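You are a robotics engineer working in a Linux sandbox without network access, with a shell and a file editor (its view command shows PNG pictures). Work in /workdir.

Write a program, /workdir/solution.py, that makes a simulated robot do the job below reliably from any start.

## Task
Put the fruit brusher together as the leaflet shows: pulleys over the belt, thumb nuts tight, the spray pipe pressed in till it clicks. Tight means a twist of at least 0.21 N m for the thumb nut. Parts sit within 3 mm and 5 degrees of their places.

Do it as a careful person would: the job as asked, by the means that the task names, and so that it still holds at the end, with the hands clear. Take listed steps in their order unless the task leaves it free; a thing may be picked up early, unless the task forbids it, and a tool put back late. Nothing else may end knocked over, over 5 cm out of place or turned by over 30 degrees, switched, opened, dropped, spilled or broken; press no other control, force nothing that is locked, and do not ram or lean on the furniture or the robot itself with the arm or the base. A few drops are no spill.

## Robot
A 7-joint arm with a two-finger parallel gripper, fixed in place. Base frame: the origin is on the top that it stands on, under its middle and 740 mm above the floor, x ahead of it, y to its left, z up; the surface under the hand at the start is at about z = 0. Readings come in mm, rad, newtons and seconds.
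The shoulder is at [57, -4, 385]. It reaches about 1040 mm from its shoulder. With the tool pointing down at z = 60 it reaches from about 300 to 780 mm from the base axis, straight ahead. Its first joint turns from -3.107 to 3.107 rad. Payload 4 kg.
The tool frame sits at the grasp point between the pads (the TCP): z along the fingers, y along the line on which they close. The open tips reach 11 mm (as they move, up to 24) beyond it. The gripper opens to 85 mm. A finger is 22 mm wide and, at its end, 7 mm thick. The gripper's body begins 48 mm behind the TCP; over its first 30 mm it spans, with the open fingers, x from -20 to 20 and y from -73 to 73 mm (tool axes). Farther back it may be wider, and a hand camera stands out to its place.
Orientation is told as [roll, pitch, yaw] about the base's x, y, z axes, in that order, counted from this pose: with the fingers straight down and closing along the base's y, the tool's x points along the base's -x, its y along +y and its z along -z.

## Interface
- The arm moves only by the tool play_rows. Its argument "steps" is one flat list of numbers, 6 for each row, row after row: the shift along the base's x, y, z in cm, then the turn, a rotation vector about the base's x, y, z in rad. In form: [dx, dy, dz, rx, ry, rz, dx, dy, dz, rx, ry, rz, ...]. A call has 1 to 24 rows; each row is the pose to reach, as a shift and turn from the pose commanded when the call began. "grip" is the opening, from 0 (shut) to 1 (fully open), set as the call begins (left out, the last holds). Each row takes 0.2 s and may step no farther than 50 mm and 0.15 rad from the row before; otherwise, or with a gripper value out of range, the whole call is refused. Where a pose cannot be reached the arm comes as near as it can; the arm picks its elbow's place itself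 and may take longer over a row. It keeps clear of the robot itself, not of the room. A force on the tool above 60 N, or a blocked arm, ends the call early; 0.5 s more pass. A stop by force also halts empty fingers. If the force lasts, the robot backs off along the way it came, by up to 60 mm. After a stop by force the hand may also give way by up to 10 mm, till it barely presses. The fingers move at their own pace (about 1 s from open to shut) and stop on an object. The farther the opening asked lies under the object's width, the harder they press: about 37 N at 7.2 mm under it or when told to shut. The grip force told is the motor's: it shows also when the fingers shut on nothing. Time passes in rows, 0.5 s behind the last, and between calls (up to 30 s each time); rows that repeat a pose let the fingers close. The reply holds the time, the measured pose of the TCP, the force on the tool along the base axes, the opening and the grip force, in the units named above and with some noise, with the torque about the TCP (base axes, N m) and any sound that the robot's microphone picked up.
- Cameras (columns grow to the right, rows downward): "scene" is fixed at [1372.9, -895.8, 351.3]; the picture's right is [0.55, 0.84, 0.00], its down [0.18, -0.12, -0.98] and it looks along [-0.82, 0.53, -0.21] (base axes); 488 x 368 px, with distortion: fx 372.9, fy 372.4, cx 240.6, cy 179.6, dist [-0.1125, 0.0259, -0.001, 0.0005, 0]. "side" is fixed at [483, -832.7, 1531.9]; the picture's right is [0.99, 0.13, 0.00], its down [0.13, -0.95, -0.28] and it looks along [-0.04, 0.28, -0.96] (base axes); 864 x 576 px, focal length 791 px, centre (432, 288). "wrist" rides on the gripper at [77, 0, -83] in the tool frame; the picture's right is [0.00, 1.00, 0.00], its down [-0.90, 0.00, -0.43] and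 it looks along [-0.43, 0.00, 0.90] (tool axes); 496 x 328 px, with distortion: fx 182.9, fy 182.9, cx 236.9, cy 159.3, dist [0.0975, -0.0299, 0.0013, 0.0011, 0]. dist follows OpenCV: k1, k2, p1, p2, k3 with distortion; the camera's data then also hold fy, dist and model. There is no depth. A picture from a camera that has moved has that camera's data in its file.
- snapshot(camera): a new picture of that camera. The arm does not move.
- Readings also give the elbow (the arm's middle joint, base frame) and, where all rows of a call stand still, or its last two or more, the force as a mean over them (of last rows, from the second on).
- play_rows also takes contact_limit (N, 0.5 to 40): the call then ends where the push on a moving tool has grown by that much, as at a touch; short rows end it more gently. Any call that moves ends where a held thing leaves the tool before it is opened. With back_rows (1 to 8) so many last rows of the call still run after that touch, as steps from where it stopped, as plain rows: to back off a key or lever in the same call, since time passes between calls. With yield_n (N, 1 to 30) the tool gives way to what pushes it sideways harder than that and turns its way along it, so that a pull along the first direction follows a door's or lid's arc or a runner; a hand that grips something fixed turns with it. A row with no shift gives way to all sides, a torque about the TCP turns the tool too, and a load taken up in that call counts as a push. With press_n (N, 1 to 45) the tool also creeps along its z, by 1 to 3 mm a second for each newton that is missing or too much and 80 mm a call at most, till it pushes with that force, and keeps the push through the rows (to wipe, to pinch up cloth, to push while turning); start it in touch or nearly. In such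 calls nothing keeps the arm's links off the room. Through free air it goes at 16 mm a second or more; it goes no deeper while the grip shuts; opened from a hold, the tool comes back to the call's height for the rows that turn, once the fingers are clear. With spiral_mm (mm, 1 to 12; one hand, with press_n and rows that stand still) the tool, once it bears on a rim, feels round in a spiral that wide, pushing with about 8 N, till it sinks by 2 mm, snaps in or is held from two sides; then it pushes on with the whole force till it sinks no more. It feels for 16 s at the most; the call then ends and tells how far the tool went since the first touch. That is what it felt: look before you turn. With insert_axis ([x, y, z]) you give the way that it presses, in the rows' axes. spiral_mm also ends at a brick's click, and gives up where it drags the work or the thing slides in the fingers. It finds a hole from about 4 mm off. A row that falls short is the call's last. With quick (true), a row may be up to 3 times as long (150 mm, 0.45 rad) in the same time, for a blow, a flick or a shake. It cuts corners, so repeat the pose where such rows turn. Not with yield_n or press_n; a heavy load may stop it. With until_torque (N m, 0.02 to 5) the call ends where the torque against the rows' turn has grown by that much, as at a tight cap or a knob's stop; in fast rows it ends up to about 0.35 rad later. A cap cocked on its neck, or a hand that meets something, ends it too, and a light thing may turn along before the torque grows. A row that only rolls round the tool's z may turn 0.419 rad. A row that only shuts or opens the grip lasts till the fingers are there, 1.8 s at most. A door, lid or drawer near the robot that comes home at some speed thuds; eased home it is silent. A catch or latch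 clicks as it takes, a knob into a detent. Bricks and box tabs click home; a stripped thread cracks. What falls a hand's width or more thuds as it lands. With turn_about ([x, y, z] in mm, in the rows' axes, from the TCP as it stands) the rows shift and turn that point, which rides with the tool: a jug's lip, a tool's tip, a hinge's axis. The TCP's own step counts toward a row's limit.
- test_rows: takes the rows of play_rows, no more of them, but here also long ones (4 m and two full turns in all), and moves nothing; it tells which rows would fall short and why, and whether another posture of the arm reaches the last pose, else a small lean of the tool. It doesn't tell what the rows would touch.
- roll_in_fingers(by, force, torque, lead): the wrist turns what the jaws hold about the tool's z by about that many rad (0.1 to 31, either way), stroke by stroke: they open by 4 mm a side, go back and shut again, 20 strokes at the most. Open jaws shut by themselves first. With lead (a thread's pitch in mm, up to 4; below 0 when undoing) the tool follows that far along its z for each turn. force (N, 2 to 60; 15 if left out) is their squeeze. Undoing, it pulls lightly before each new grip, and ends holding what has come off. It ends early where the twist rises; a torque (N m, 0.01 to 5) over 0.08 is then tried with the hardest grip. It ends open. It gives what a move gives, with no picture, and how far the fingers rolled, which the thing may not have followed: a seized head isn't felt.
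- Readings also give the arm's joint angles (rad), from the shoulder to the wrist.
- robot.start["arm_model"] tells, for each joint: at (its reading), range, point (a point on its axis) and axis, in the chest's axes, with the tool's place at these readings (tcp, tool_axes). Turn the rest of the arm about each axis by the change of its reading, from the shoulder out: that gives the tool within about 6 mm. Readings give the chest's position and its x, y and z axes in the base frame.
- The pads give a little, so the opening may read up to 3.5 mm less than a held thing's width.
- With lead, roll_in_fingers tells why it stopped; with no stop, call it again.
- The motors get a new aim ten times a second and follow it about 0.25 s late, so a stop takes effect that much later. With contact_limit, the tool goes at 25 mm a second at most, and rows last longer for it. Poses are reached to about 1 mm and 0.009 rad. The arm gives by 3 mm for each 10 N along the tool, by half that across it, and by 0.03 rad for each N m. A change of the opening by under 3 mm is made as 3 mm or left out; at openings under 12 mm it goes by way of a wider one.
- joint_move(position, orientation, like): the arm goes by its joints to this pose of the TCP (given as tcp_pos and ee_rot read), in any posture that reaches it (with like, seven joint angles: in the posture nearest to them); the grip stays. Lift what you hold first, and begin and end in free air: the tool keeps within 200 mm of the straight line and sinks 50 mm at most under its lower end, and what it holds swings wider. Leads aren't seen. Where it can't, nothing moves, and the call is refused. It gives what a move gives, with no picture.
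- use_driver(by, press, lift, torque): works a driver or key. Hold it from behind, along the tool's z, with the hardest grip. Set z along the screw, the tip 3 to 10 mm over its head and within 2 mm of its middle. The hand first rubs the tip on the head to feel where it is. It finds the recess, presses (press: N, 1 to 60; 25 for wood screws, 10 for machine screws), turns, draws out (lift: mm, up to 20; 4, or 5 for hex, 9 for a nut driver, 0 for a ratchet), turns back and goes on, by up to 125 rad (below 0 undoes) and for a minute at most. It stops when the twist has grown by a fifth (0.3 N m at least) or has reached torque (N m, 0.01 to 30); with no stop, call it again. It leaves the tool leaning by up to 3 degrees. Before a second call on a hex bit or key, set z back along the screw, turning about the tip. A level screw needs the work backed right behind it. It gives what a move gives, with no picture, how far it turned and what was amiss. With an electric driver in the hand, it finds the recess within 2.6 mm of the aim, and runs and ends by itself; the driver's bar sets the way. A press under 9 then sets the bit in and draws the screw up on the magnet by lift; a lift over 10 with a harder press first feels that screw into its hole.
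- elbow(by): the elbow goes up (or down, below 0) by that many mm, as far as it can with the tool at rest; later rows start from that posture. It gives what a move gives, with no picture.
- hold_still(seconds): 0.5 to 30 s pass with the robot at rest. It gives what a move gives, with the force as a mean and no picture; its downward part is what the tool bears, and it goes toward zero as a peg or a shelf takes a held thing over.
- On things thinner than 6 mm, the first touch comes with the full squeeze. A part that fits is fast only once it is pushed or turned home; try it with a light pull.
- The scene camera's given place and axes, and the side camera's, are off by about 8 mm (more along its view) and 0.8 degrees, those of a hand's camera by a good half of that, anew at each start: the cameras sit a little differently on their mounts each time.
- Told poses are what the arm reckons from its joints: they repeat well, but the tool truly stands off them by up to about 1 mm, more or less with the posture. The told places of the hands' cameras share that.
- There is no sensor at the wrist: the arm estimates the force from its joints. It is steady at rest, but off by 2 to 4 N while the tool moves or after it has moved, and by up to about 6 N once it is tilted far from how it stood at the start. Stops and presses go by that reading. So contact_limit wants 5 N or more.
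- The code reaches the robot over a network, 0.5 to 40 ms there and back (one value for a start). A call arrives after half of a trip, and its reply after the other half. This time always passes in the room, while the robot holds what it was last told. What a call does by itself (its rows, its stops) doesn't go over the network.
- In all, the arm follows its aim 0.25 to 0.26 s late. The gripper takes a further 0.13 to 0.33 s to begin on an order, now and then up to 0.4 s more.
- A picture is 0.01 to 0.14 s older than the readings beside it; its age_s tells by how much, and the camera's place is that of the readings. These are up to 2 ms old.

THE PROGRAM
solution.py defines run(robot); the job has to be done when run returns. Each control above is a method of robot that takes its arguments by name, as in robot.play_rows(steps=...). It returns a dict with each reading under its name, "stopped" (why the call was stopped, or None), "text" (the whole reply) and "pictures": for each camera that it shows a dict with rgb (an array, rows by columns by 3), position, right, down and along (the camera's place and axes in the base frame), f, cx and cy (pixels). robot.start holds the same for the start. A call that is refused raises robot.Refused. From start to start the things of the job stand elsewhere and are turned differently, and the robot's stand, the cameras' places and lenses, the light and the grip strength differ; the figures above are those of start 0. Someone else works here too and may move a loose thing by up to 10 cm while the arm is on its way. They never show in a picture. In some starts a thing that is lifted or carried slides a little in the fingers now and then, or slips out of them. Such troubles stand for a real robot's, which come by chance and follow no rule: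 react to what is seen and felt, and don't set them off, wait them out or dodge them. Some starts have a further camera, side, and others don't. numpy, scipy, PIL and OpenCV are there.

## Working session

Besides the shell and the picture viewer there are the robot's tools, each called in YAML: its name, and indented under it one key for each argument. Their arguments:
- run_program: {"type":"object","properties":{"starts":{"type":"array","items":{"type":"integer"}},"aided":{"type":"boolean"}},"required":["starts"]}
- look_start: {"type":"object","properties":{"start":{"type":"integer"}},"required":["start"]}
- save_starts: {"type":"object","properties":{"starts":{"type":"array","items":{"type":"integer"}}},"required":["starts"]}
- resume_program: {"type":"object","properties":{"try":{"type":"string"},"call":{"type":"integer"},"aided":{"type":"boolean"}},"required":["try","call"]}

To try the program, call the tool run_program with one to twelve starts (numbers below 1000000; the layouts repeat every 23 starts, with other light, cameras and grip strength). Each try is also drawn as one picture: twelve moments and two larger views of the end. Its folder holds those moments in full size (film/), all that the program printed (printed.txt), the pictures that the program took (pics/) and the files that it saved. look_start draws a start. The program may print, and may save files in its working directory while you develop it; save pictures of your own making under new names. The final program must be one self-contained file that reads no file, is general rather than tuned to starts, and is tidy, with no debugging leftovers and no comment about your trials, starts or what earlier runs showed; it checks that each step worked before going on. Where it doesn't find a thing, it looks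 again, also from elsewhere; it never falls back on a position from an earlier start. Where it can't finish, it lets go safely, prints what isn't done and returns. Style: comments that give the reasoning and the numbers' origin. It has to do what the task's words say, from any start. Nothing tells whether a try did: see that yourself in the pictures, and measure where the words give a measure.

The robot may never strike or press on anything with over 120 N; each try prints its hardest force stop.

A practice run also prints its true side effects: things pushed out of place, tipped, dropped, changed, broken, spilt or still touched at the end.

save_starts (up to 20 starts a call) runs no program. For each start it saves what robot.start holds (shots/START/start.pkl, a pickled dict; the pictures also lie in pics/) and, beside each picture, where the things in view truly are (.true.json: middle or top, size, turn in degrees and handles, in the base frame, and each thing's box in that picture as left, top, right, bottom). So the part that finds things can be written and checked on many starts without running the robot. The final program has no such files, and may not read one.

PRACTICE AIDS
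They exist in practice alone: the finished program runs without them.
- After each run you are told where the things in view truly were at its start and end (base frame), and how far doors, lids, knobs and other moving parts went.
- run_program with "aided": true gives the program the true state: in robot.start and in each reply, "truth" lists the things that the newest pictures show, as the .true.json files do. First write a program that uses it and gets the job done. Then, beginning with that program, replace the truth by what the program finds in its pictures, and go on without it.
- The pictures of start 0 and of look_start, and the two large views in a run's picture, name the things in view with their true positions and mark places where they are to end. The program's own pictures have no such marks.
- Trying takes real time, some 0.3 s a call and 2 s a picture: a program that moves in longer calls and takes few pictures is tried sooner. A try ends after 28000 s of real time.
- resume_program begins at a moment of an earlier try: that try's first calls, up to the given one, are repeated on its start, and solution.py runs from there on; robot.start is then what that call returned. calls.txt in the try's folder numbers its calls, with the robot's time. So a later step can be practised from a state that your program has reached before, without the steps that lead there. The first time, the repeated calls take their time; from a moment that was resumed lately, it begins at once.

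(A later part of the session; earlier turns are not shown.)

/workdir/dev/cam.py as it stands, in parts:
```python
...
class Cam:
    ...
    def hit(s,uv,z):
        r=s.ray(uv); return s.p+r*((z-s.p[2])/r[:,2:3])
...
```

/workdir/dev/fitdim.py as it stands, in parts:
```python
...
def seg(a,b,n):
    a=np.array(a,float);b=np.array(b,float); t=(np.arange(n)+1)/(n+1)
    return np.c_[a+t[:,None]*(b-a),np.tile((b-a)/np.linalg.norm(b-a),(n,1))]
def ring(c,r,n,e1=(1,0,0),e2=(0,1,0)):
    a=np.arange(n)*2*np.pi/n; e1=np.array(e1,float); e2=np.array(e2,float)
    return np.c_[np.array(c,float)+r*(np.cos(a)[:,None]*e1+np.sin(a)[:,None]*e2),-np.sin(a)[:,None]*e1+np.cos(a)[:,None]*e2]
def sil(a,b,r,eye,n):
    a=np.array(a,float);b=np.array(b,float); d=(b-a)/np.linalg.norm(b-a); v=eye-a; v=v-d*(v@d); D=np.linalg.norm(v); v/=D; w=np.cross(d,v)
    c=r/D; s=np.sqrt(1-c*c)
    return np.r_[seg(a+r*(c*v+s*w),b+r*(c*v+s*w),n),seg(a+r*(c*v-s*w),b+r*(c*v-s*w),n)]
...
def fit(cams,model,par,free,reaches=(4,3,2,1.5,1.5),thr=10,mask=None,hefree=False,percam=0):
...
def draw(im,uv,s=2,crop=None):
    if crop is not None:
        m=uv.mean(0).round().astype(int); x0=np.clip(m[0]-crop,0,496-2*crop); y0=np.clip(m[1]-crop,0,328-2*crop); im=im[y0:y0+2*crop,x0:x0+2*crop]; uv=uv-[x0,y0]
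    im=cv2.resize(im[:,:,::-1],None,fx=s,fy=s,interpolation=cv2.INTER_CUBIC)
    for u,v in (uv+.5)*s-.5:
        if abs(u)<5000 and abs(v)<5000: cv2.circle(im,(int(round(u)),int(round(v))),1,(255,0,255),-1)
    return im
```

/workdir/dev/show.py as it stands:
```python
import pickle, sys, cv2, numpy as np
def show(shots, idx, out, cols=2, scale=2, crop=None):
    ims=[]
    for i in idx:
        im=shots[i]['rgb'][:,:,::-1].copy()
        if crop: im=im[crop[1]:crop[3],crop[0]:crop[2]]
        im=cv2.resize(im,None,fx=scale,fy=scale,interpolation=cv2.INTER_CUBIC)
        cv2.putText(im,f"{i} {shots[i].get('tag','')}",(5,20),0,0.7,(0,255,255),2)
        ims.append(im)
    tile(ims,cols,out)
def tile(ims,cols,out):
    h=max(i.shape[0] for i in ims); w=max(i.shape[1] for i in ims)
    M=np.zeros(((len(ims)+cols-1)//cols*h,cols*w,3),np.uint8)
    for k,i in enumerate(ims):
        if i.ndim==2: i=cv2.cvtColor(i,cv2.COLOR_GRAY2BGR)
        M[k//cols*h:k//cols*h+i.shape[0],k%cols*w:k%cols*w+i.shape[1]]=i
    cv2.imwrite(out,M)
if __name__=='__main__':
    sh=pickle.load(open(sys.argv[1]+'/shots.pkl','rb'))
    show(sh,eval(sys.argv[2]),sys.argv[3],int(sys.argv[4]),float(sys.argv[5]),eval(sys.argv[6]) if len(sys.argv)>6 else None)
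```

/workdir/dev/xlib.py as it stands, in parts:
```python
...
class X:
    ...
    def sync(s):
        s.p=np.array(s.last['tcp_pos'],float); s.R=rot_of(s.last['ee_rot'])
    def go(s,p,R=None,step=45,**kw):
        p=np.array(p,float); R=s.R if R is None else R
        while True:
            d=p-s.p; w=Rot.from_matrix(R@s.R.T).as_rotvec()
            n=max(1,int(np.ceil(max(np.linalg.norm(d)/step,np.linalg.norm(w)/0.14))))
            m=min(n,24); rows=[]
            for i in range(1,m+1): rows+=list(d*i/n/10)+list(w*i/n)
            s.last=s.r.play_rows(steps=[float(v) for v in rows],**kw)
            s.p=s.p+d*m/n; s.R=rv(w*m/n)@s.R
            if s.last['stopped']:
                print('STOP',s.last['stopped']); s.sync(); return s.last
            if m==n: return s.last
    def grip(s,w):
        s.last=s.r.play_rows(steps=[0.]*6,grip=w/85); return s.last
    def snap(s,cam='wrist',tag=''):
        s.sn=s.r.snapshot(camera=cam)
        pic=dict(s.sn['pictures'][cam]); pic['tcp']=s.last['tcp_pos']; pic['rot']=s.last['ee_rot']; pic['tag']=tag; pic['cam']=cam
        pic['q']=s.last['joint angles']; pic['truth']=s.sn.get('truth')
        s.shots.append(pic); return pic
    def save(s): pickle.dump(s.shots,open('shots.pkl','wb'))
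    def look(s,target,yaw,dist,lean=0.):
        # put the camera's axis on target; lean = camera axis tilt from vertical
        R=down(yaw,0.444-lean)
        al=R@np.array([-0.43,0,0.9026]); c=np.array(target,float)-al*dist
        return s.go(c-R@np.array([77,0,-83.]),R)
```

View /workdir/v/a.png

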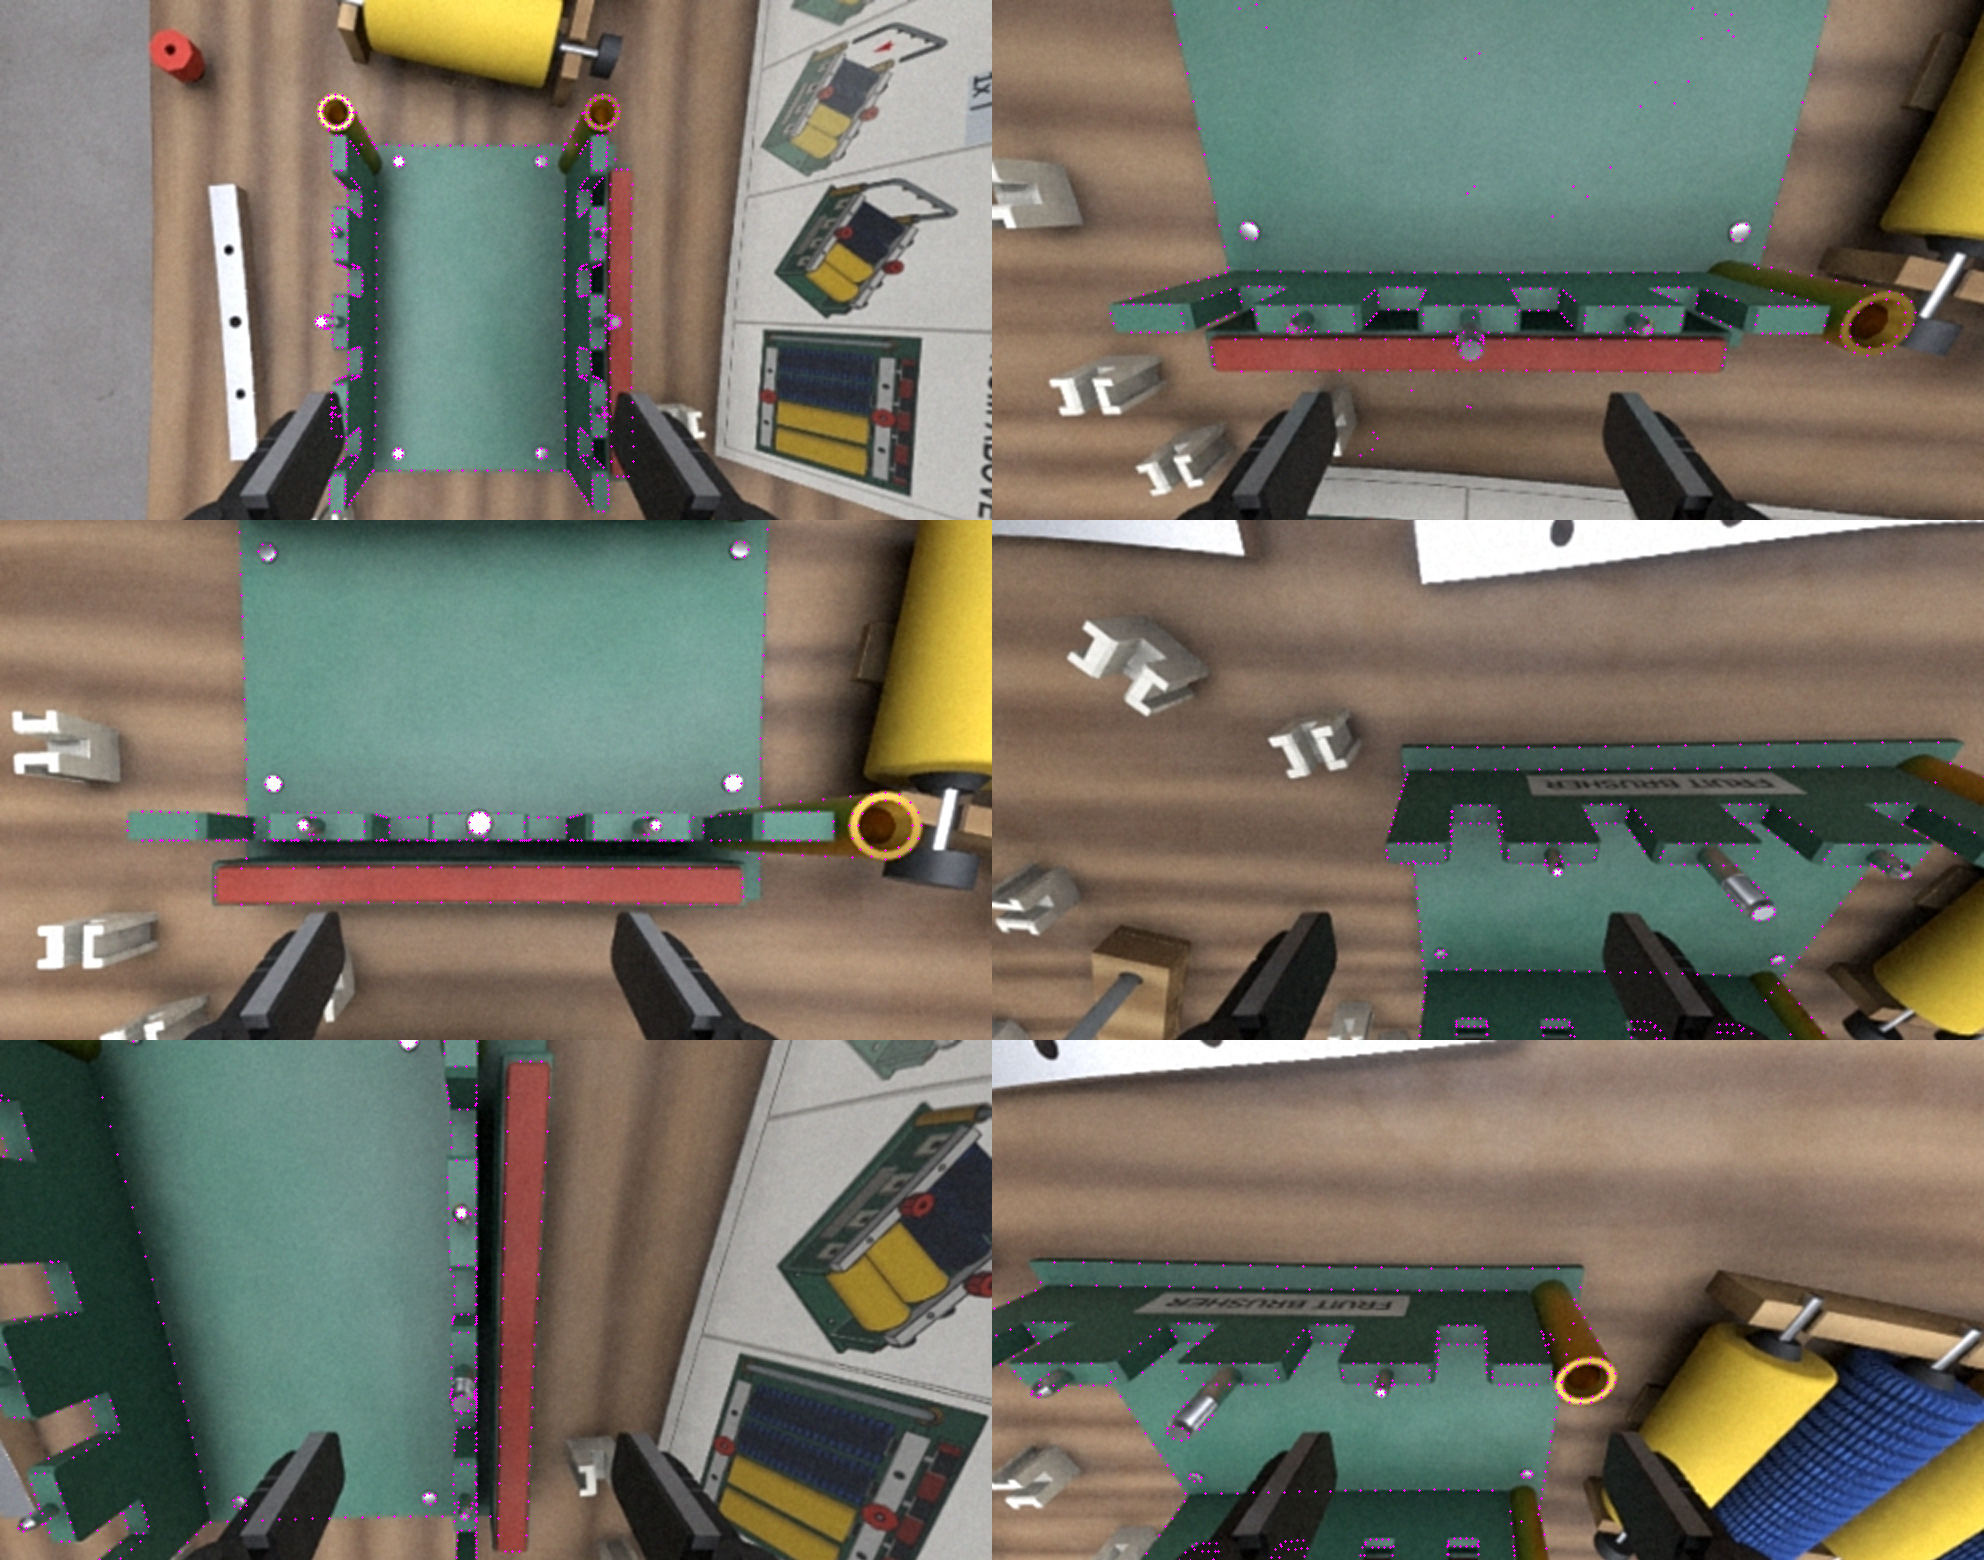

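```bash
cd /workdir; python3 - <<'E'
s=open('dev/xlib.py').read()
s=s.replace("""            for i in range(1,m+1): rows+=list(d*i/n/10)+list(w*i/n)
""","""            for i in range(1,m+1): rows+=list(d*i/n/10)+list(w*i/n)
            if m==n and m<24 and not kw: rows+=rows[-6:]
""")
s=s.replace("""            if m==n: return s.last""","""            if np.linalg.norm(s.p-s.last['tcp_pos'])>5 and not kw:
                print('SHORT',s.p,s.last['text']); s.sync(); return s.last
            if m==n: return s.last""")
open('dev/xlib.py','w').write(s)
E
cat > dev/e3.py <<'E'
def run(robot):
    x=X(robot)
    P=np.pi
    C=np.array([460,-330,50.])
    x.look(C,0,300)
    for w in (60,40,20,0,85):
        x.grip(w); x.snap(tag='grip%d'%w); print(x.last['grip_width'])
    B=[663,-290,18]
    x.look(B,0,250,0.4)
    for yaw,lean,d in ((0,0.3,125),(0,0.6,125),(P/4,0.6,125),(P/2,0.6,125),(P/2,0.2,125),(P/2,0.9,125),(P/2,0.0,125),(P/2,1.1,125)):
        x.look(B,yaw,d,lean); x.snap(tag='block')
    x.look(B,P/2,250,0.4)
    x.look([460,-524,8],P/2,250,0)
    for yaw,lean,d in ((P/2,0,140),(P/2,0.5,140),(P/2,1.0,140)):
        x.look([460,-524,8],yaw,d,lean); x.snap(tag='bar')
    x.look([251,-564,12],P/2,200,0.4)
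    for yaw,lean,d in ((P/2,0,130),(P/2,0.6,130),(P/2,1.15,130),(0,0.6,130)):
        x.look([251,-564,12],yaw,d,lean); x.snap(tag='nut')
    x.look([200,-330,33],0,300,0)
    x.look([240,-330,33],-0.2,170,0.1); x.snap(tag='roller')
    x.look([200,-330,33],-0.2,170,0.4); x.snap(tag='roller')
    x.look([260,-240,33],-0.2,150,0.2); x.snap(tag='roller')
    x.look([220,-420,33],-0.2,150,0.2); x.snap(tag='roller')
    x.look([220,-430,33],P/2,170,0.8); x.snap(tag='roller')
    x.look([240,-330,33],P/2,170,0.1); x.snap(tag='roller')
    x.look([240,-330,33],P-0.2,220,0.6); x.snap(tag='roller')
    x.look(C,P/2,330)
    x.look(C,0,330)
    T=[810,-185,70]
    x.look(T,-0.4,260,0.9)
    for yaw,lean,d in ((-0.4,0.9,190),(-0.4,1.3,180),(0.2,1.1,190),(-0.9,1.1,190),(-0.4,0.7,170)):
        x.look(T,yaw,d,lean); x.snap(tag='pipe')
    x.look(T,-0.4,260,0.9)
    x.look(C,0,330)
    x.snap('side'); x.snap('scene')
    x.save()
E
cat dev/xlib.py dev/e3.py > solution.py
```

```text
(no output)
```

run_program:
  starts: [0]

```text
start 0: the program ran to its end; ended at 85 s after 77 calls; force stops 0; side effects: none; picture: runs/007_start0/film.png
truly, at the start (base frame, mm): bearing block middle [647.0, -196.0, 15.0], turned 0.0 degrees; bearing block middle [663.0, -290.0, 15.0], turned 92.0 degrees; bearing block middle [943.0, -180.0, 15.0], turned 85.0 degrees; bearing block middle [539.0, -172.0, 15.0], turned 97.0 degrees; bearing block middle [685.0, -474.0, 15.0], turned -48.0 degrees; bearing block middle [810.0, -343.0, 15.0], turned 80.0 degrees; bearing block middle [617.0, -149.0, 15.0], turned -167.0 degrees; bearing block middle [622.0, -443.0, 15.0], turned -168.0 degrees; brush roller middle [163.0, -314.0, 33.0], turned -12.0 degrees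; brush roller middle [11.0, -282.0, 33.0], turned -12.0 degrees; sponge roller middle [240.0, -330.0, 33.0], turned -12.0 degrees; sponge roller middle [87.0, -298.0, 33.0], turned -12.0 degrees; clamp bar middle [460.0, -524.0, 8.0], turned -175.0 degrees; clamp bar middle [741.0, -528.0, 8.0], turned 177.0 degrees; thumb nut middle [33.0, -490.0, 12.0], turned -55.0 degrees; thumb nut middle [251.0, -564.0, 12.0], turned -53.0 degrees
truly, at the end (base frame, mm): bearing block middle [647.0, -196.0, 15.0], turned 0.0 degrees; bearing block middle [663.0, -290.0, 15.0], turned 92.0 degrees; bearing block middle [943.0, -180.0, 15.0], turned 85.0 degrees; bearing block middle [539.0, -172.0, 15.0], turned 97.0 degrees; bearing block middle [685.0, -474.0, 15.0], turned -48.0 degrees; bearing block middle [810.0, -343.0, 15.0], turned 80.0 degrees; bearing block middle [617.0, -149.0, 15.0], turned -167.0 degrees; bearing block middle [622.0, -443.0, 15.0], turned -168.0 degrees; brush roller middle [163.0, -314.0, 33.0], turned -12.0 degrees; brush roller middle [11.0, -282.0, 33.0], turned -12.0 degrees; sponge roller middle [240.0, -330.0, 33.0], turned -12.0 degrees; sponge roller middle [87.0, -298.0, 33.0], turned -12.0 degrees; clamp bar middle [460.0, -524.0, 8.0], turned -175.0 degrees; clamp bar middle [741.0, -528.0, 8.0], turned 177.0 degrees; thumb nut middle [33.0, -490.0, 12.0], turned -55.0 degrees; thumb nut middle [251.0, -564.0, 12.0], turned -53.0 degrees
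0.977]
elbow: [399.0, -247.9, 366.1]
out of reach, approached as far as the arm can: row 7 (row 7: joint 4 at its end (1 is at the shoulder); short by 3.0 mm and 0.07 rad)
joints allow a turn about the tool's z of: [2.094, -4.014]
chest position: [0.0, 0.2, 384.9]
chest axes: [[1.0, 0.0, 0.0], [0.0, 1.0, 0.0], [0.0, 0.0, 1.0]]
SHORT [ 460.         -490.20169133   39.94293078] time_s: 30.9
tcp_pos: [461.8, -489.6, 46.2]
ee_rot: [-0.005, 0.426, 1.571]
wrist_force: [-2.1, 3.5, 13.6]
ft_torque: [1.02, -0.03, 0.04]
grip_width: 84.7
grasp_force: 0.0
joint angles: [-0.581, 1.07, 0.269, 1.508, 0.297, 0.314, -1.161]
elbow: [366.0, -208.1, 585.0]
joints allow a turn about the tool's z of: [2.967, -4.887]
chest position: [-0.1, 0.3, 384.9]
chest axes: [[1.0, 0.0, 0.0002], [0.0, 1.0, -0.0002], [-0.0002, 0.0002, 1.0]]
SHORT [ 460.         -509.65345048   52.23633137] time_s: 32.4
tcp_pos: [457.9, -510.1, 44.7]
ee_rot: [0.005, -0.04, 1.569]
wrist_force: [0.7, -0.2, -0.4]
ft_torque: [0.25, 0.25, -0.03]
grip_width: 84.7
grasp_force: 0.0
joint angles: [-0.962, 1.229, -0.108, 0.929, 0.096, 1.023, -0.702]
elbow: [282.2, -328.0, 526.0]
joints allow a turn about the tool's z of: [2.793, -4.189]
chest position: [0.0, 0.2, 384.9]
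chest axes: [[1.0, -0.0001, 0.0], [0.0001, 1.0, 0.0], [0.0, 0.0, 1.0]]
SHORT [ 460.         -532.61774531   53.69913524] time_s: 34.1
tcp_pos: [458.6, -521.0, 49.7]
ee_rot: [-0.002, -0.314, 1.565]
wrist_force: [-1.3, -1.2, 0.3]
ft_torque: [0.32, -0.03, -0.16]
grip_width: 84.7
grasp_force: 0.1
joint angles: [-1.004, 1.606, -0.14, 0.056, -0.033, 1.742, -0.588]
elbow: [282.0, -357.1, 370.9]
out of reach, approached as far as the arm can: row 3 (row 3: joint 4 at its end (1 is at the shoulder); short by 6.0 mm and 0.122 rad)
joints allow a turn about the tool's z of: [2.443, -3.491]
chest position: [0.0, 0.2, 384.9]
chest axes: [[1.0, 0.0, 0.0], [0.0, 1.0, 0.0], [0.0, 0.0, 1.0]]
SHORT [ 251.         -570.22200453   51.81952917] time_s: 42.0
tcp_pos: [250.6, -561.7, 51.8]
ee_rot: [0.003, -0.477, 1.576]
wrist_force: [-1.3, -3.2, 0.2]
ft_torque: [0.46, 0.0, -0.13]
grip_width: 84.7
grasp_force: 0.0
joint angles: [-1.309, 1.571, -0.051, 0.188, -0.07, 1.843, -0.269]
elbow: [163.2, -408.0, 384.9]
out of reach, approached as far as the arm can: row 3 (row 3: the arm is stretched; short by 3.0 mm and 0.087 rad)
joints allow a turn about the tool's z of: [2.793, -3.316]
chest position: [0.0, 0.2, 384.9]
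chest axes: [[1.0, 0.0, 0.0], [0.0, 1.0, 0.0], [0.0, 0.0, 1.0]]
```

```bash
cd /workdir; python3 dev/show.py runs/007_start0 "[5,6,7,8,9,10,11,12,16,17,18,19]" v/a.png 4 5 "(190,110,290,210)"; python3 dev/show.py runs/007_start0 "[0,1,2,3,20,21,22,23,24,26,27,28,29,30,31]" v/b.png 3 1.3 "(0,0,496,328)"
```

```text
(no output)
```

View /workdir/v/a.png

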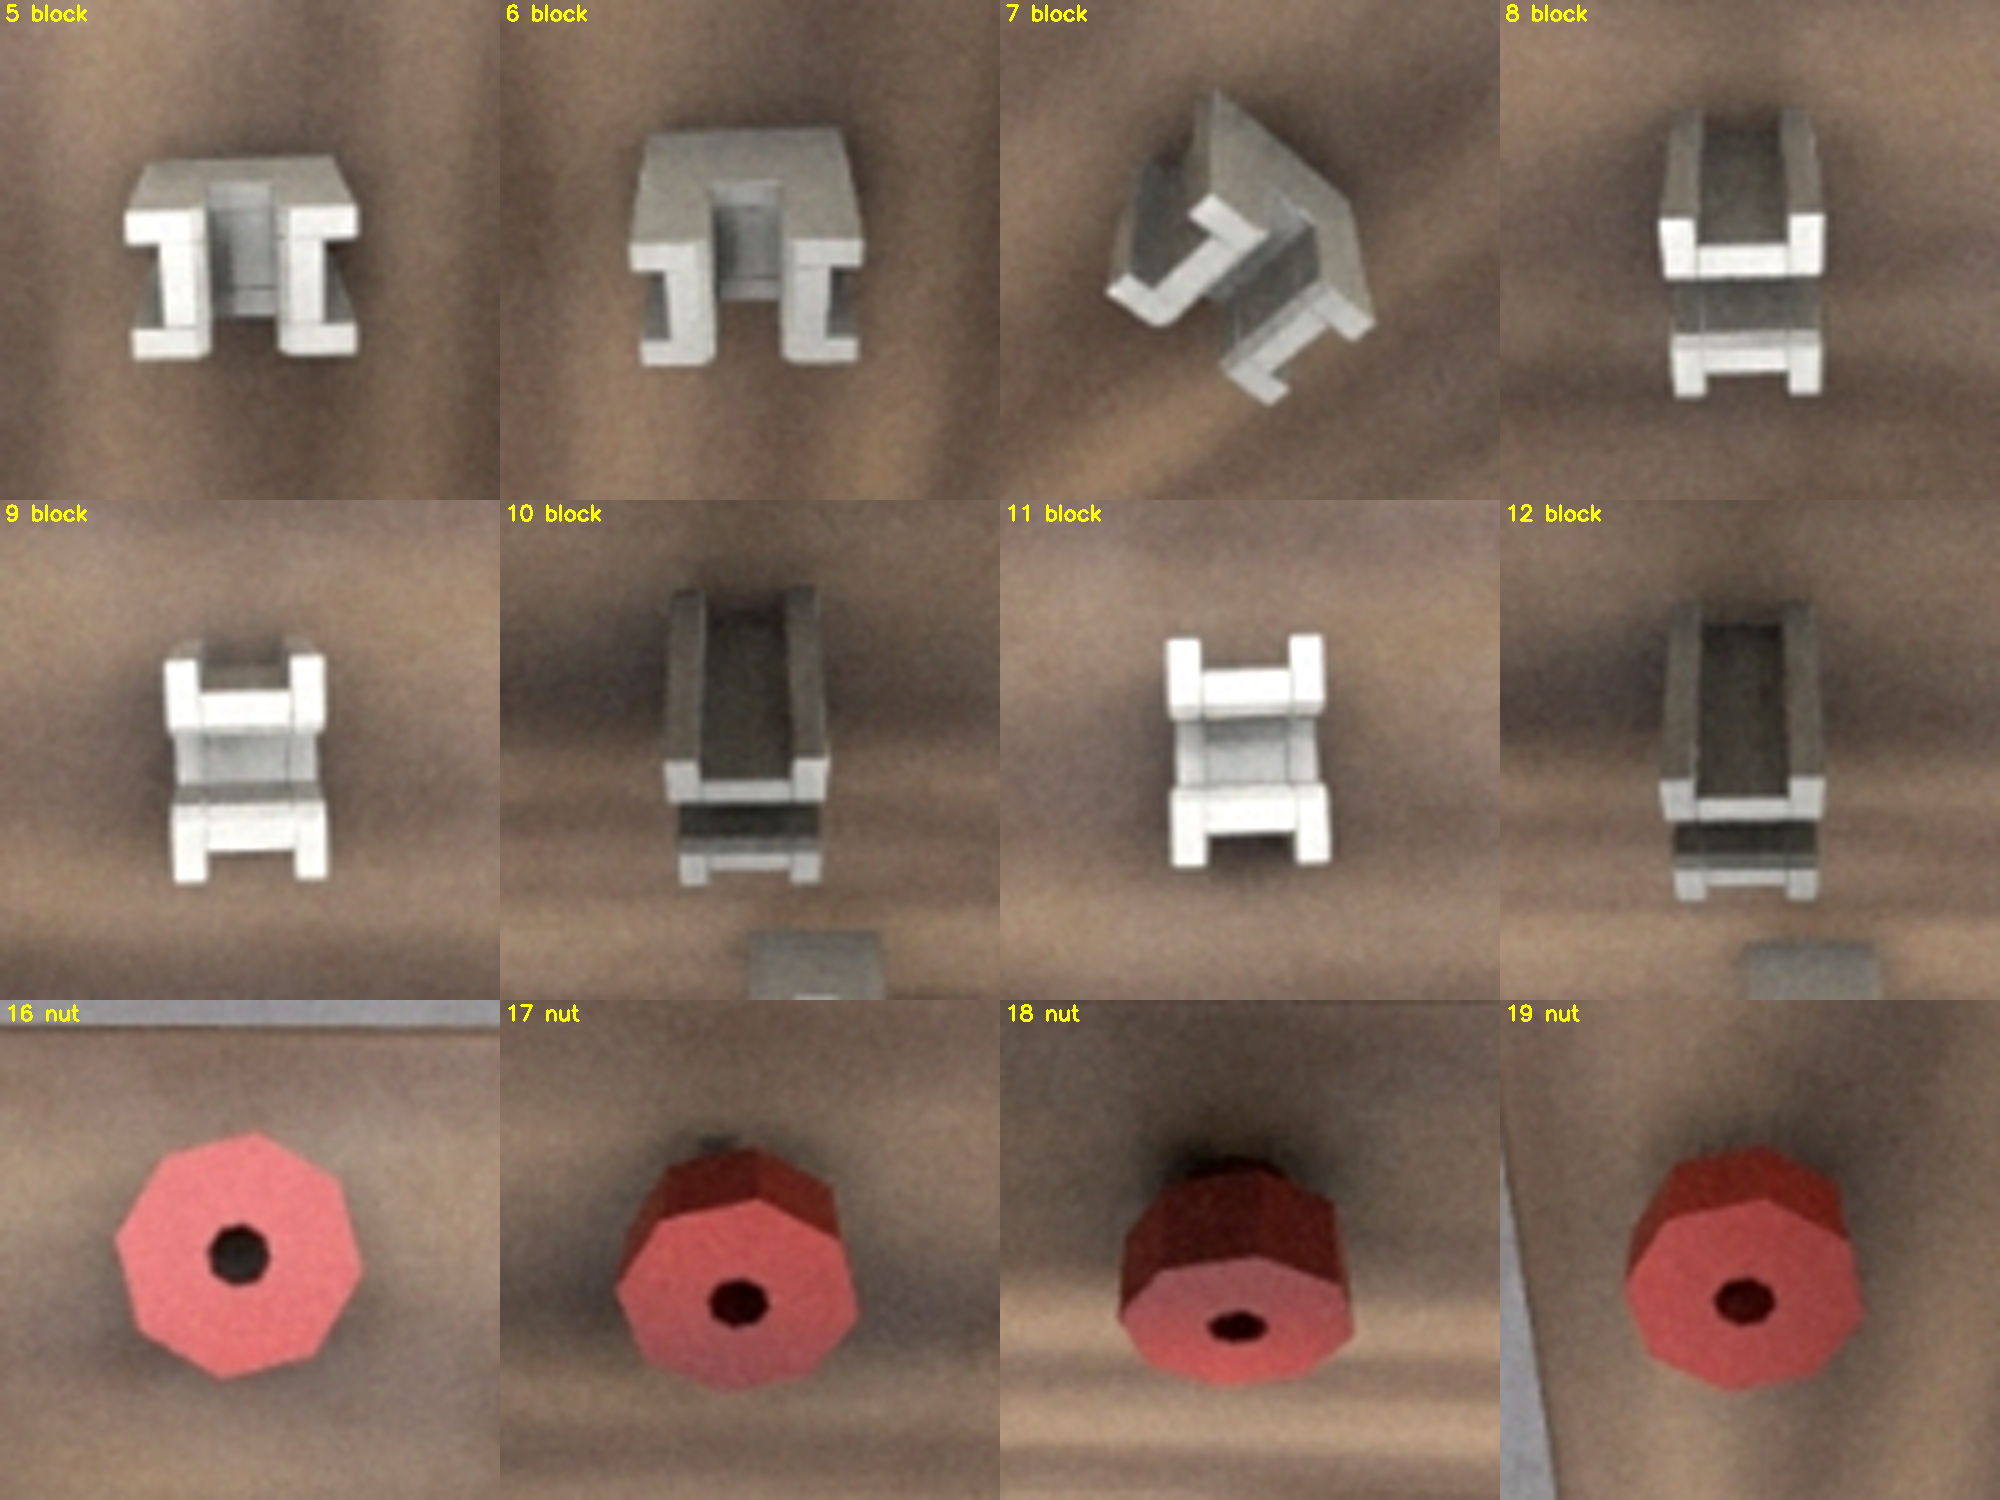

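View /workdir/v/b.png

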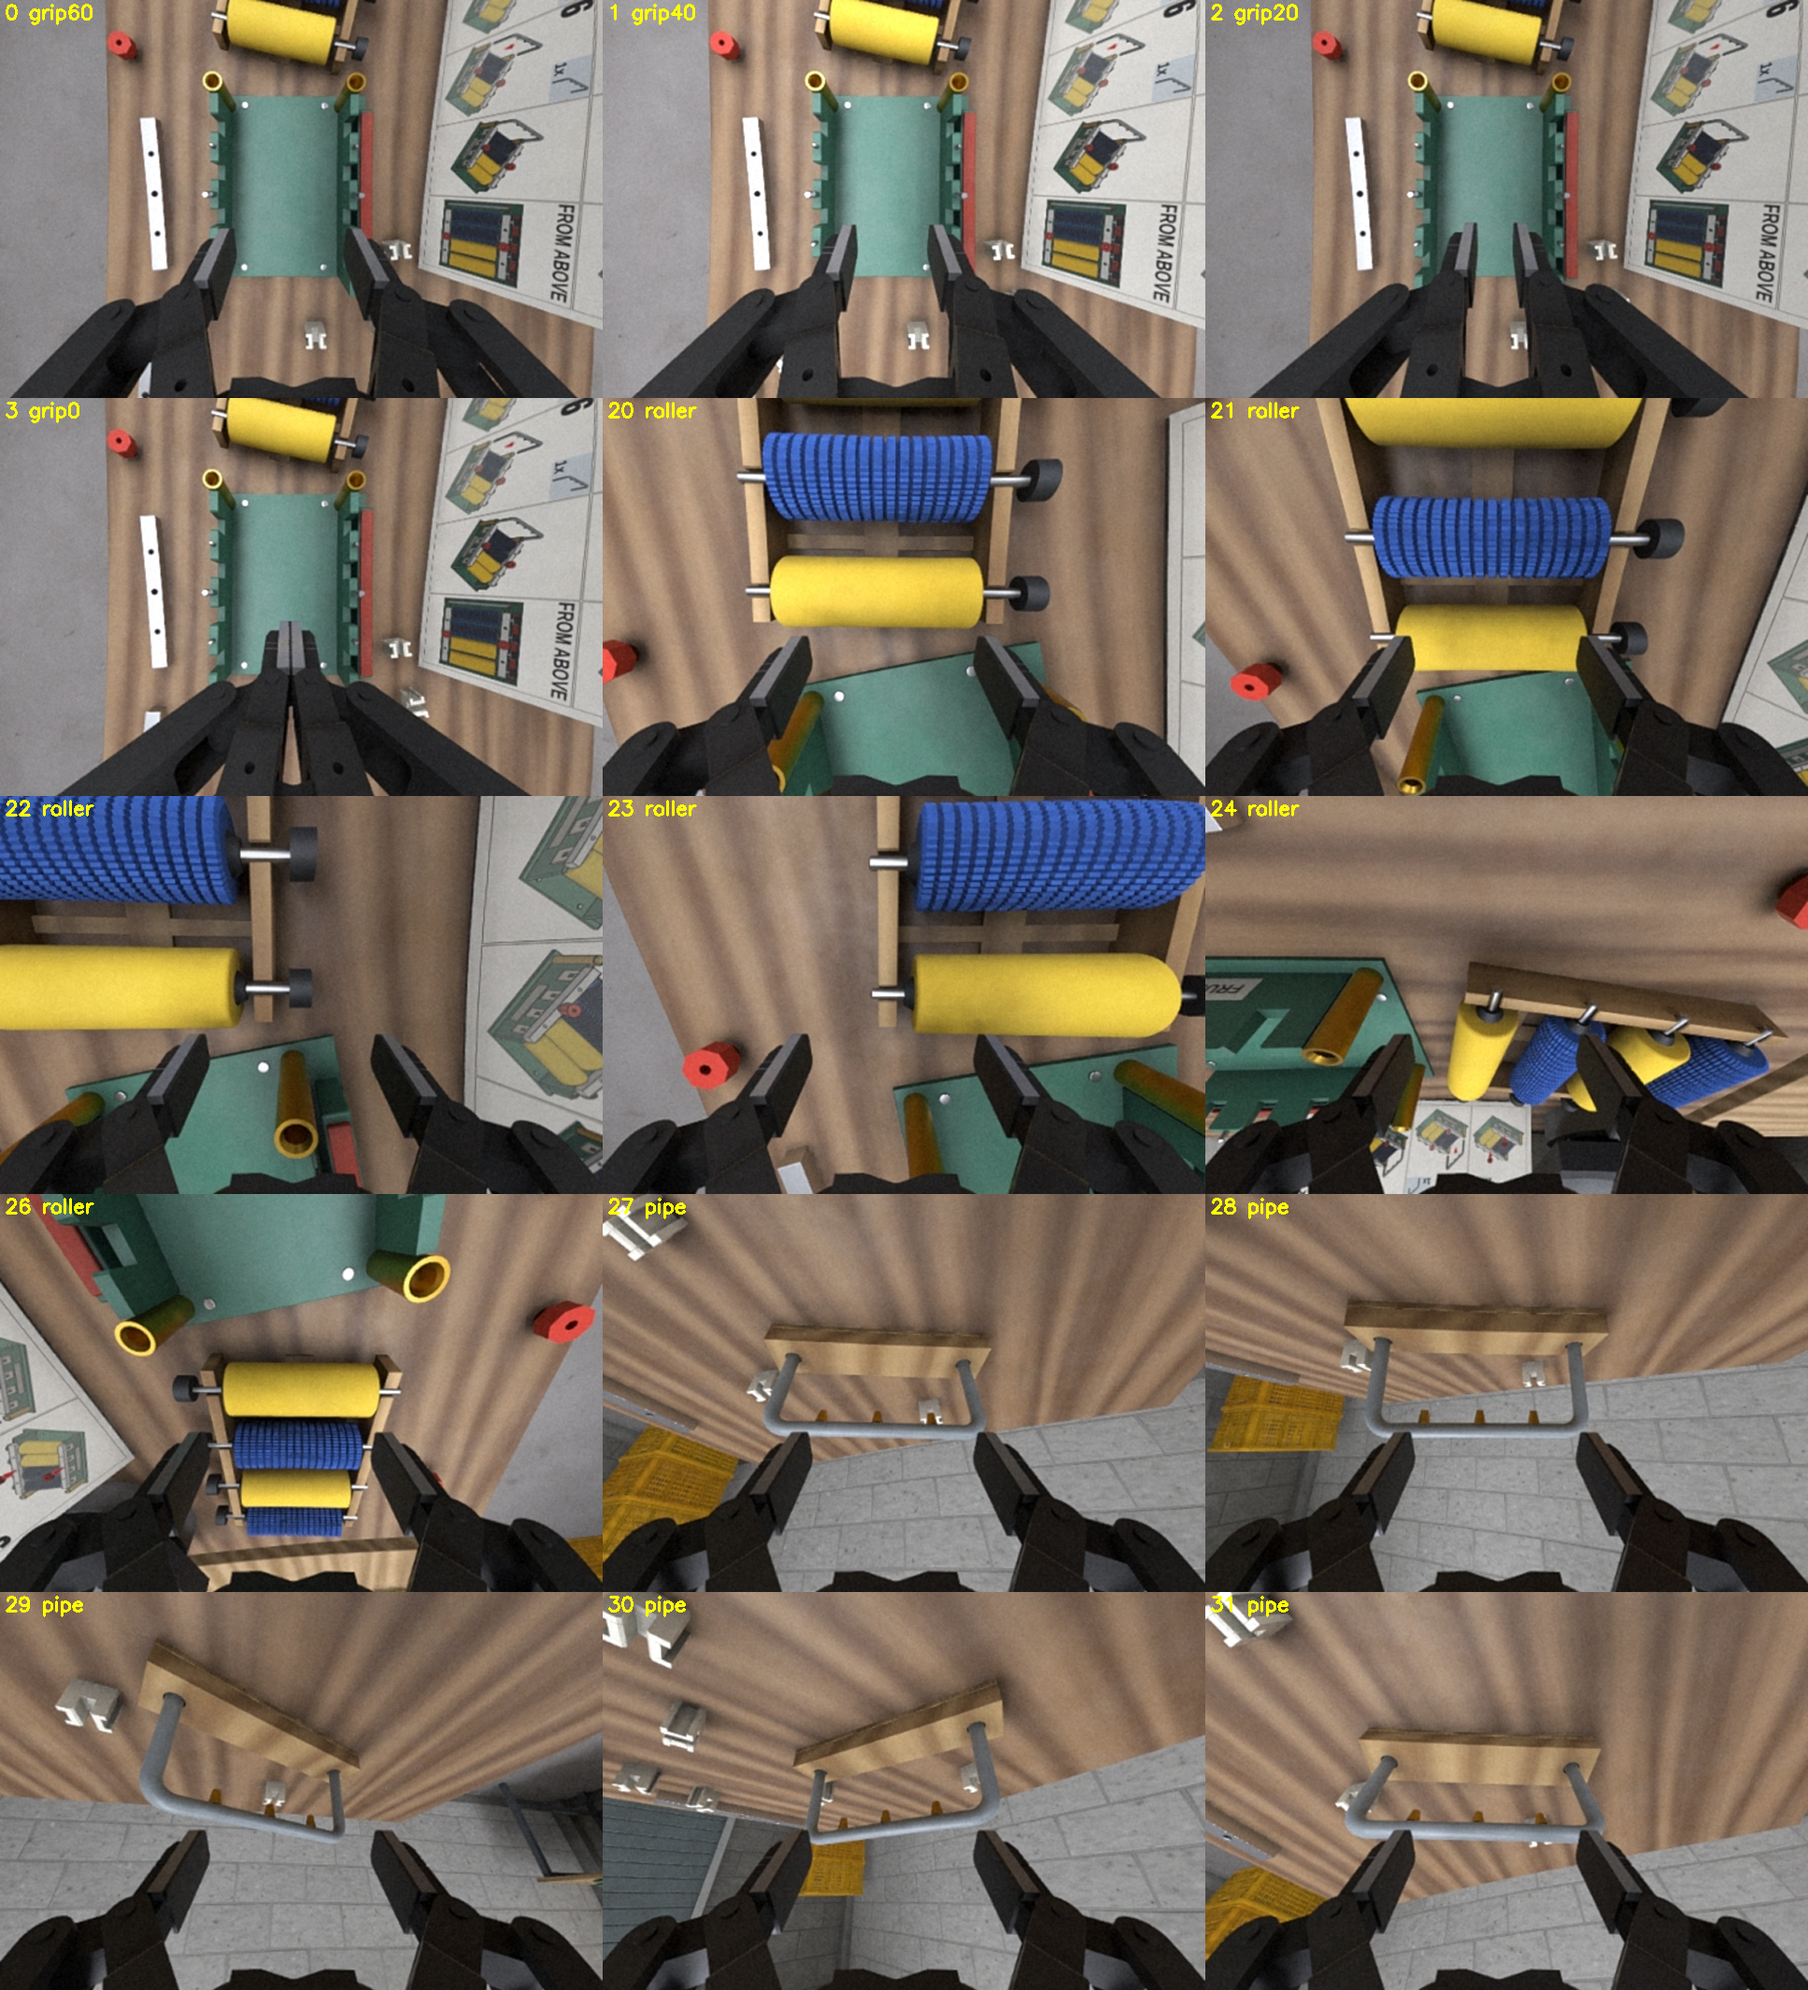

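```bash
cd /workdir/dev; cat > m3.py <<'E'
from fitdim import *
import fitdim
sh=pickle.load(open('../runs/007_start0/shots.pkl','rb')); fp=pickle.load(open('fp.pkl','rb'))
he=np.array([fp[f'h{i}'] for i in range(6)])*[1,1,1,.001,.001,.001]
cams=[Cam(s,he) for s in sh]
def block(p,eye):
    a,b,g,k,s,H,F,c=[p[n] for n in 'a b g k s H F c'.split()]; E=[];B=[]
    for sx in (-1,1):
        for sy in (-1,1):
            S=np.array([sx,sy,1]); f=lambda u,v,n: seg(S*u,S*v,n)
            E+=[f((a,g,H),(a,b,H),2),f((s,b,H),(a,b,H),4),f((k,g,H),(a,g,H),2),f((k,0,H),(k,g,H),2),f((s+c,0,H),(s+c,b,H),3),
                f((a,b,0),(a,b,H),8),f((a,g,3),(a,g,H),8),f((s,b,F),(s,b,H-2),5),f((0,b,F),(s,b,F),2),f((0,b,0),(a,b,0),4),f((k,0,0),(k,g,0),2)]
            B.append(np.sort([S*(s,g,0),S*(a,b,H)],0))
        B.append(np.sort([(sx*s,-b,0),(sx*k,b,H)],0))
    B.append(((-k,-b,0),(k,b,F)))
    return np.concatenate(E),B
par=dict(x=663,y=-290,z=-1.5,yaw=92*17.45,a=14,b=9.5,g=5.5,k=10,s=4.5,H=30,F=14,c=1)
par,ims=fit(cams[5:13],block,par,list(par),percam=1,reaches=(3,2,1.5,1.5,1.5))
out=[draw(*i,s=5,crop=40) for i in ims]
def nut(p,eye):
    E=[]; a=np.arange(9)*np.pi/4+np.pi/8; V=np.c_[np.cos(a),np.sin(a)]*p['r']/np.cos(np.pi/8)
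    for i in range(8):
        E.append(seg((*V[i],p['H']),(*V[i+1],p['H']),5))
        if (V[i]+V[i+1])@(eye[:2]-V[i])>0: E+=[seg((*V[i],p['h']),(*V[i+1],p['h']),5),seg((*V[i],p['h']),(*V[i],p['H']),4),seg((*V[i+1],p['h']),(*V[i+1],p['H']),4)]
    E.append(ring((0,0,p['H']),p['ri'],12)); E.append(ring((0,0,0),p['rc'],24))
    return np.concatenate(E),[((-13,-13,p['h']),(13,13,p['H'])),((-8,-8,0),(8,8,10))]
par=dict(x=251,y=-564,z=-1.5,yaw=-53*17.45+393,r=15,H=23,h=8,ri=4,rc=10)
par,ims=fit(cams[16:20],nut,par,[k for k in par if k!='z'],percam=1,reaches=(4,3,2,1.5,1.5))
out+=[draw(*i,s=5,crop=40) for i in ims]
tile(out,4,'../v/a.png')
def bar(p,eye):
    E=[];a,b,H=p['a'],p['b'],p['H']
    for s in (-1,1):
        E+=[seg((-a,s*b,H),(a,s*b,H),30),seg((s*a,-b,H),(s*a,b,H),5),seg((-a,s*b,0),(a,s*b,0),30),ring((s*p['p'],0,H),p['r2'],8)]
    E.append(ring((0,0,H),p['r1'],10))
    return np.concatenate(E),[((-a,-b,0),(a,b,H))]
par=dict(x=460,y=-524,z=-1.5,yaw=5*17.45,a=110,b=10,H=16,p=58,r1=4.5,r2=3.5)
par,ims=fit(cams[13:16],bar,par,list(par),percam=1,reaches=(4,3,2,1.5,1.5))
out=[draw(*ims[1],s=2)]
def roller(p,eye):
    X=((1,0,0),(0,0,1))
    E=[sil((0,p['y0']+3,0),(0,p['y1']-3,0),p['R'],eye,20),sil((0,p['a0'],0),(0,p['y0']-8,0),p['r'],eye,4),sil((0,p['y1']+8,0),(0,p['p0'],0),p['r'],eye,4),sil((0,p['p0'],0),(0,p['p1'],0),p['rp'],eye,4)]
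    for y,r in ((p['y0'],p['R']-1),(p['y1'],p['R']-1),(p['a0'],p['r']),(p['p0'],p['rp']),(p['p1'],p['rp'])):
        e=ring((0,y,0),r,24,*X); E.append(e[[0,1,2,3,4,5,6,7,8,9,10,11,12]])
    return np.concatenate(E),[((-17,p['y0'],-17),(17,p['y1'],17))]
par=dict(x=238,y=-340,z=31,yaw=-12*17.45,y0=-70,y1=70,R=26,r=4,a0=-96,p0=101,p1=116,rp=14)
par,ims=fit([cams[i] for i in (20,21,22,23,25,26)],roller,par,[k for k in par if k!='y1'],percam=1,reaches=(6,5,4,3,2,1.5,1.5))
out+=[draw(*ims[i],s=2) for i in (0,2,3)]
def pipe(p,eye):
    E=[sil((0,-60,p['H']),(0,60,p['H']),p['r'],eye,20)]
    for s in (-1,1):
        E+=[sil((0,s*p['Y'],p['h']+3),(0,s*p['Y'],p['H']-22),p['r'],eye,10),seg((s*p['a'],-p['b'],p['h']),(s*p['a'],p['b'],p['h']),20),seg((-p['a'],s*p['b'],p['h']),(p['a'],s*p['b'],p['h']),5),seg((s*p['a'],-p['b'],0),(s*p['a'],p['b'],0),20),ring((0,s*p['Y'],p['h']),p['rh'],10)]
        c=p['c']
        for a in (0.3,0.6,0.9,1.2):
            m=np.array([0,s*(p['Y']-c+c*np.cos(a)),p['H']-c+c*np.sin(a)]); t=np.array([0,-s*np.sin(a),np.cos(a)])
            E.append(sil(m-t,m+t,p['r'],eye,1))
    return np.concatenate(E),[((-p['a'],-p['b'],0),(p['a'],p['b'],p['h']))]
A=cams[27].hit(np.array([(192,165),(365,172)])/1.23,22);Bq=cams[31].hit(np.array([(186,173),(372,180)])/1.23,22); print(A,Bq)
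m=(A+Bq).mean(0)/2; d=A[1]-A[0]
par=dict(x=m[0],y=m[1],z=-1.5,yaw=1000*(np.arctan2(d[1],d[0])-np.pi/2),H=100,r=7,Y=85,a=20,b=110,h=24,rh=9,c=18)
par,ims=fit(cams[27:32],pipe,par,[k for k in par if k!='z'],percam=1,reaches=(10,8,6,5,4,3,2,1.5,1.5))
out+=[draw(*ims[i],s=2) for i in (1,2)]
tile([o[:560] for o in out],2,'../v/b.png')
E
python3 m3.py 2>&1 | grep -v " med "
```

```text
{'x': 662.65, 'y': -290.1, 'z': -0.21, 'yaw': 1602.58, 'a': 13.94, 'b': 9.57, 'g': 5.5, 'k': 9.99, 's': 4.51, 'H': 29.32, 'F': 15.4, 'c': 1.38}
[[-0.1   0.02  0.09  0.09 -0.01 -0.02 -0.   -0.07]
 [-0.1   0.05 -0.03 -0.01  0.02  0.03 -0.01  0.05]
 [ 0.23 -0.28 -0.01  0.12  0.1   0.1  -0.03 -0.22]]
{'x': 251.37, 'y': -564.09, 'z': -1.5, 'yaw': -532.78, 'r': 14.83, 'H': 23.65, 'h': 9.82, 'ri': 3.83, 'rc': 11.21}
[[-0.16 -0.04  0.04  0.16]
 [-0.09  0.05 -0.03  0.07]
 [ 0.13 -0.09  0.17 -0.09]]
{'x': 459.51, 'y': -523.75, 'z': -0.44, 'yaw': 84.93, 'a': 109.42, 'b': 10.1, 'H': 15.72, 'p': 57.79, 'r1': 4.72, 'r2': 3.92}
[[ 0.2  -0.26  0.06]
 [ 0.17 -0.09 -0.07]
 [-0.24 -0.09  0.33]]
{'x': 237.24, 'y': -341.82, 'z': 32.2, 'yaw': -207.02, 'y0': -64.62, 'y1': 70.0, 'R': 25.81, 'r': 1.58, 'a0': -93.25, 'p0': 104.38, 'p1': 118.46, 'rp': 12.9}
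[[-0.06  0.02  0.03  0.25 -0.3   0.05]
 [-0.11 -0.15  0.1   0.17  0.02 -0.04]
 [ 0.14  0.02 -0.39 -0.11  0.11  0.23]]
[[ 779.12 -277.63   22.  ]
 [ 853.94 -122.96   22.  ]] [[ 781.4  -278.12   22.  ]
 [ 856.51 -122.12   22.  ]]
{'x': 819.81, 'y': -202.04, 'z': -1.5, 'yaw': -446.63, 'H': 99.34, 'r': 5.95, 'Y': 86.99, 'a': 22.5, 'b': 107.22, 'h': 20.07, 'rh': 7.38, 'c': 16.93}
[[-0.14  0.7   0.88 -0.74 -0.7 ]
 [ 0.01 -0.47  1.84 -1.86  0.47]
 [ 0.04  1.76  0.89  0.56 -0.06]]
```

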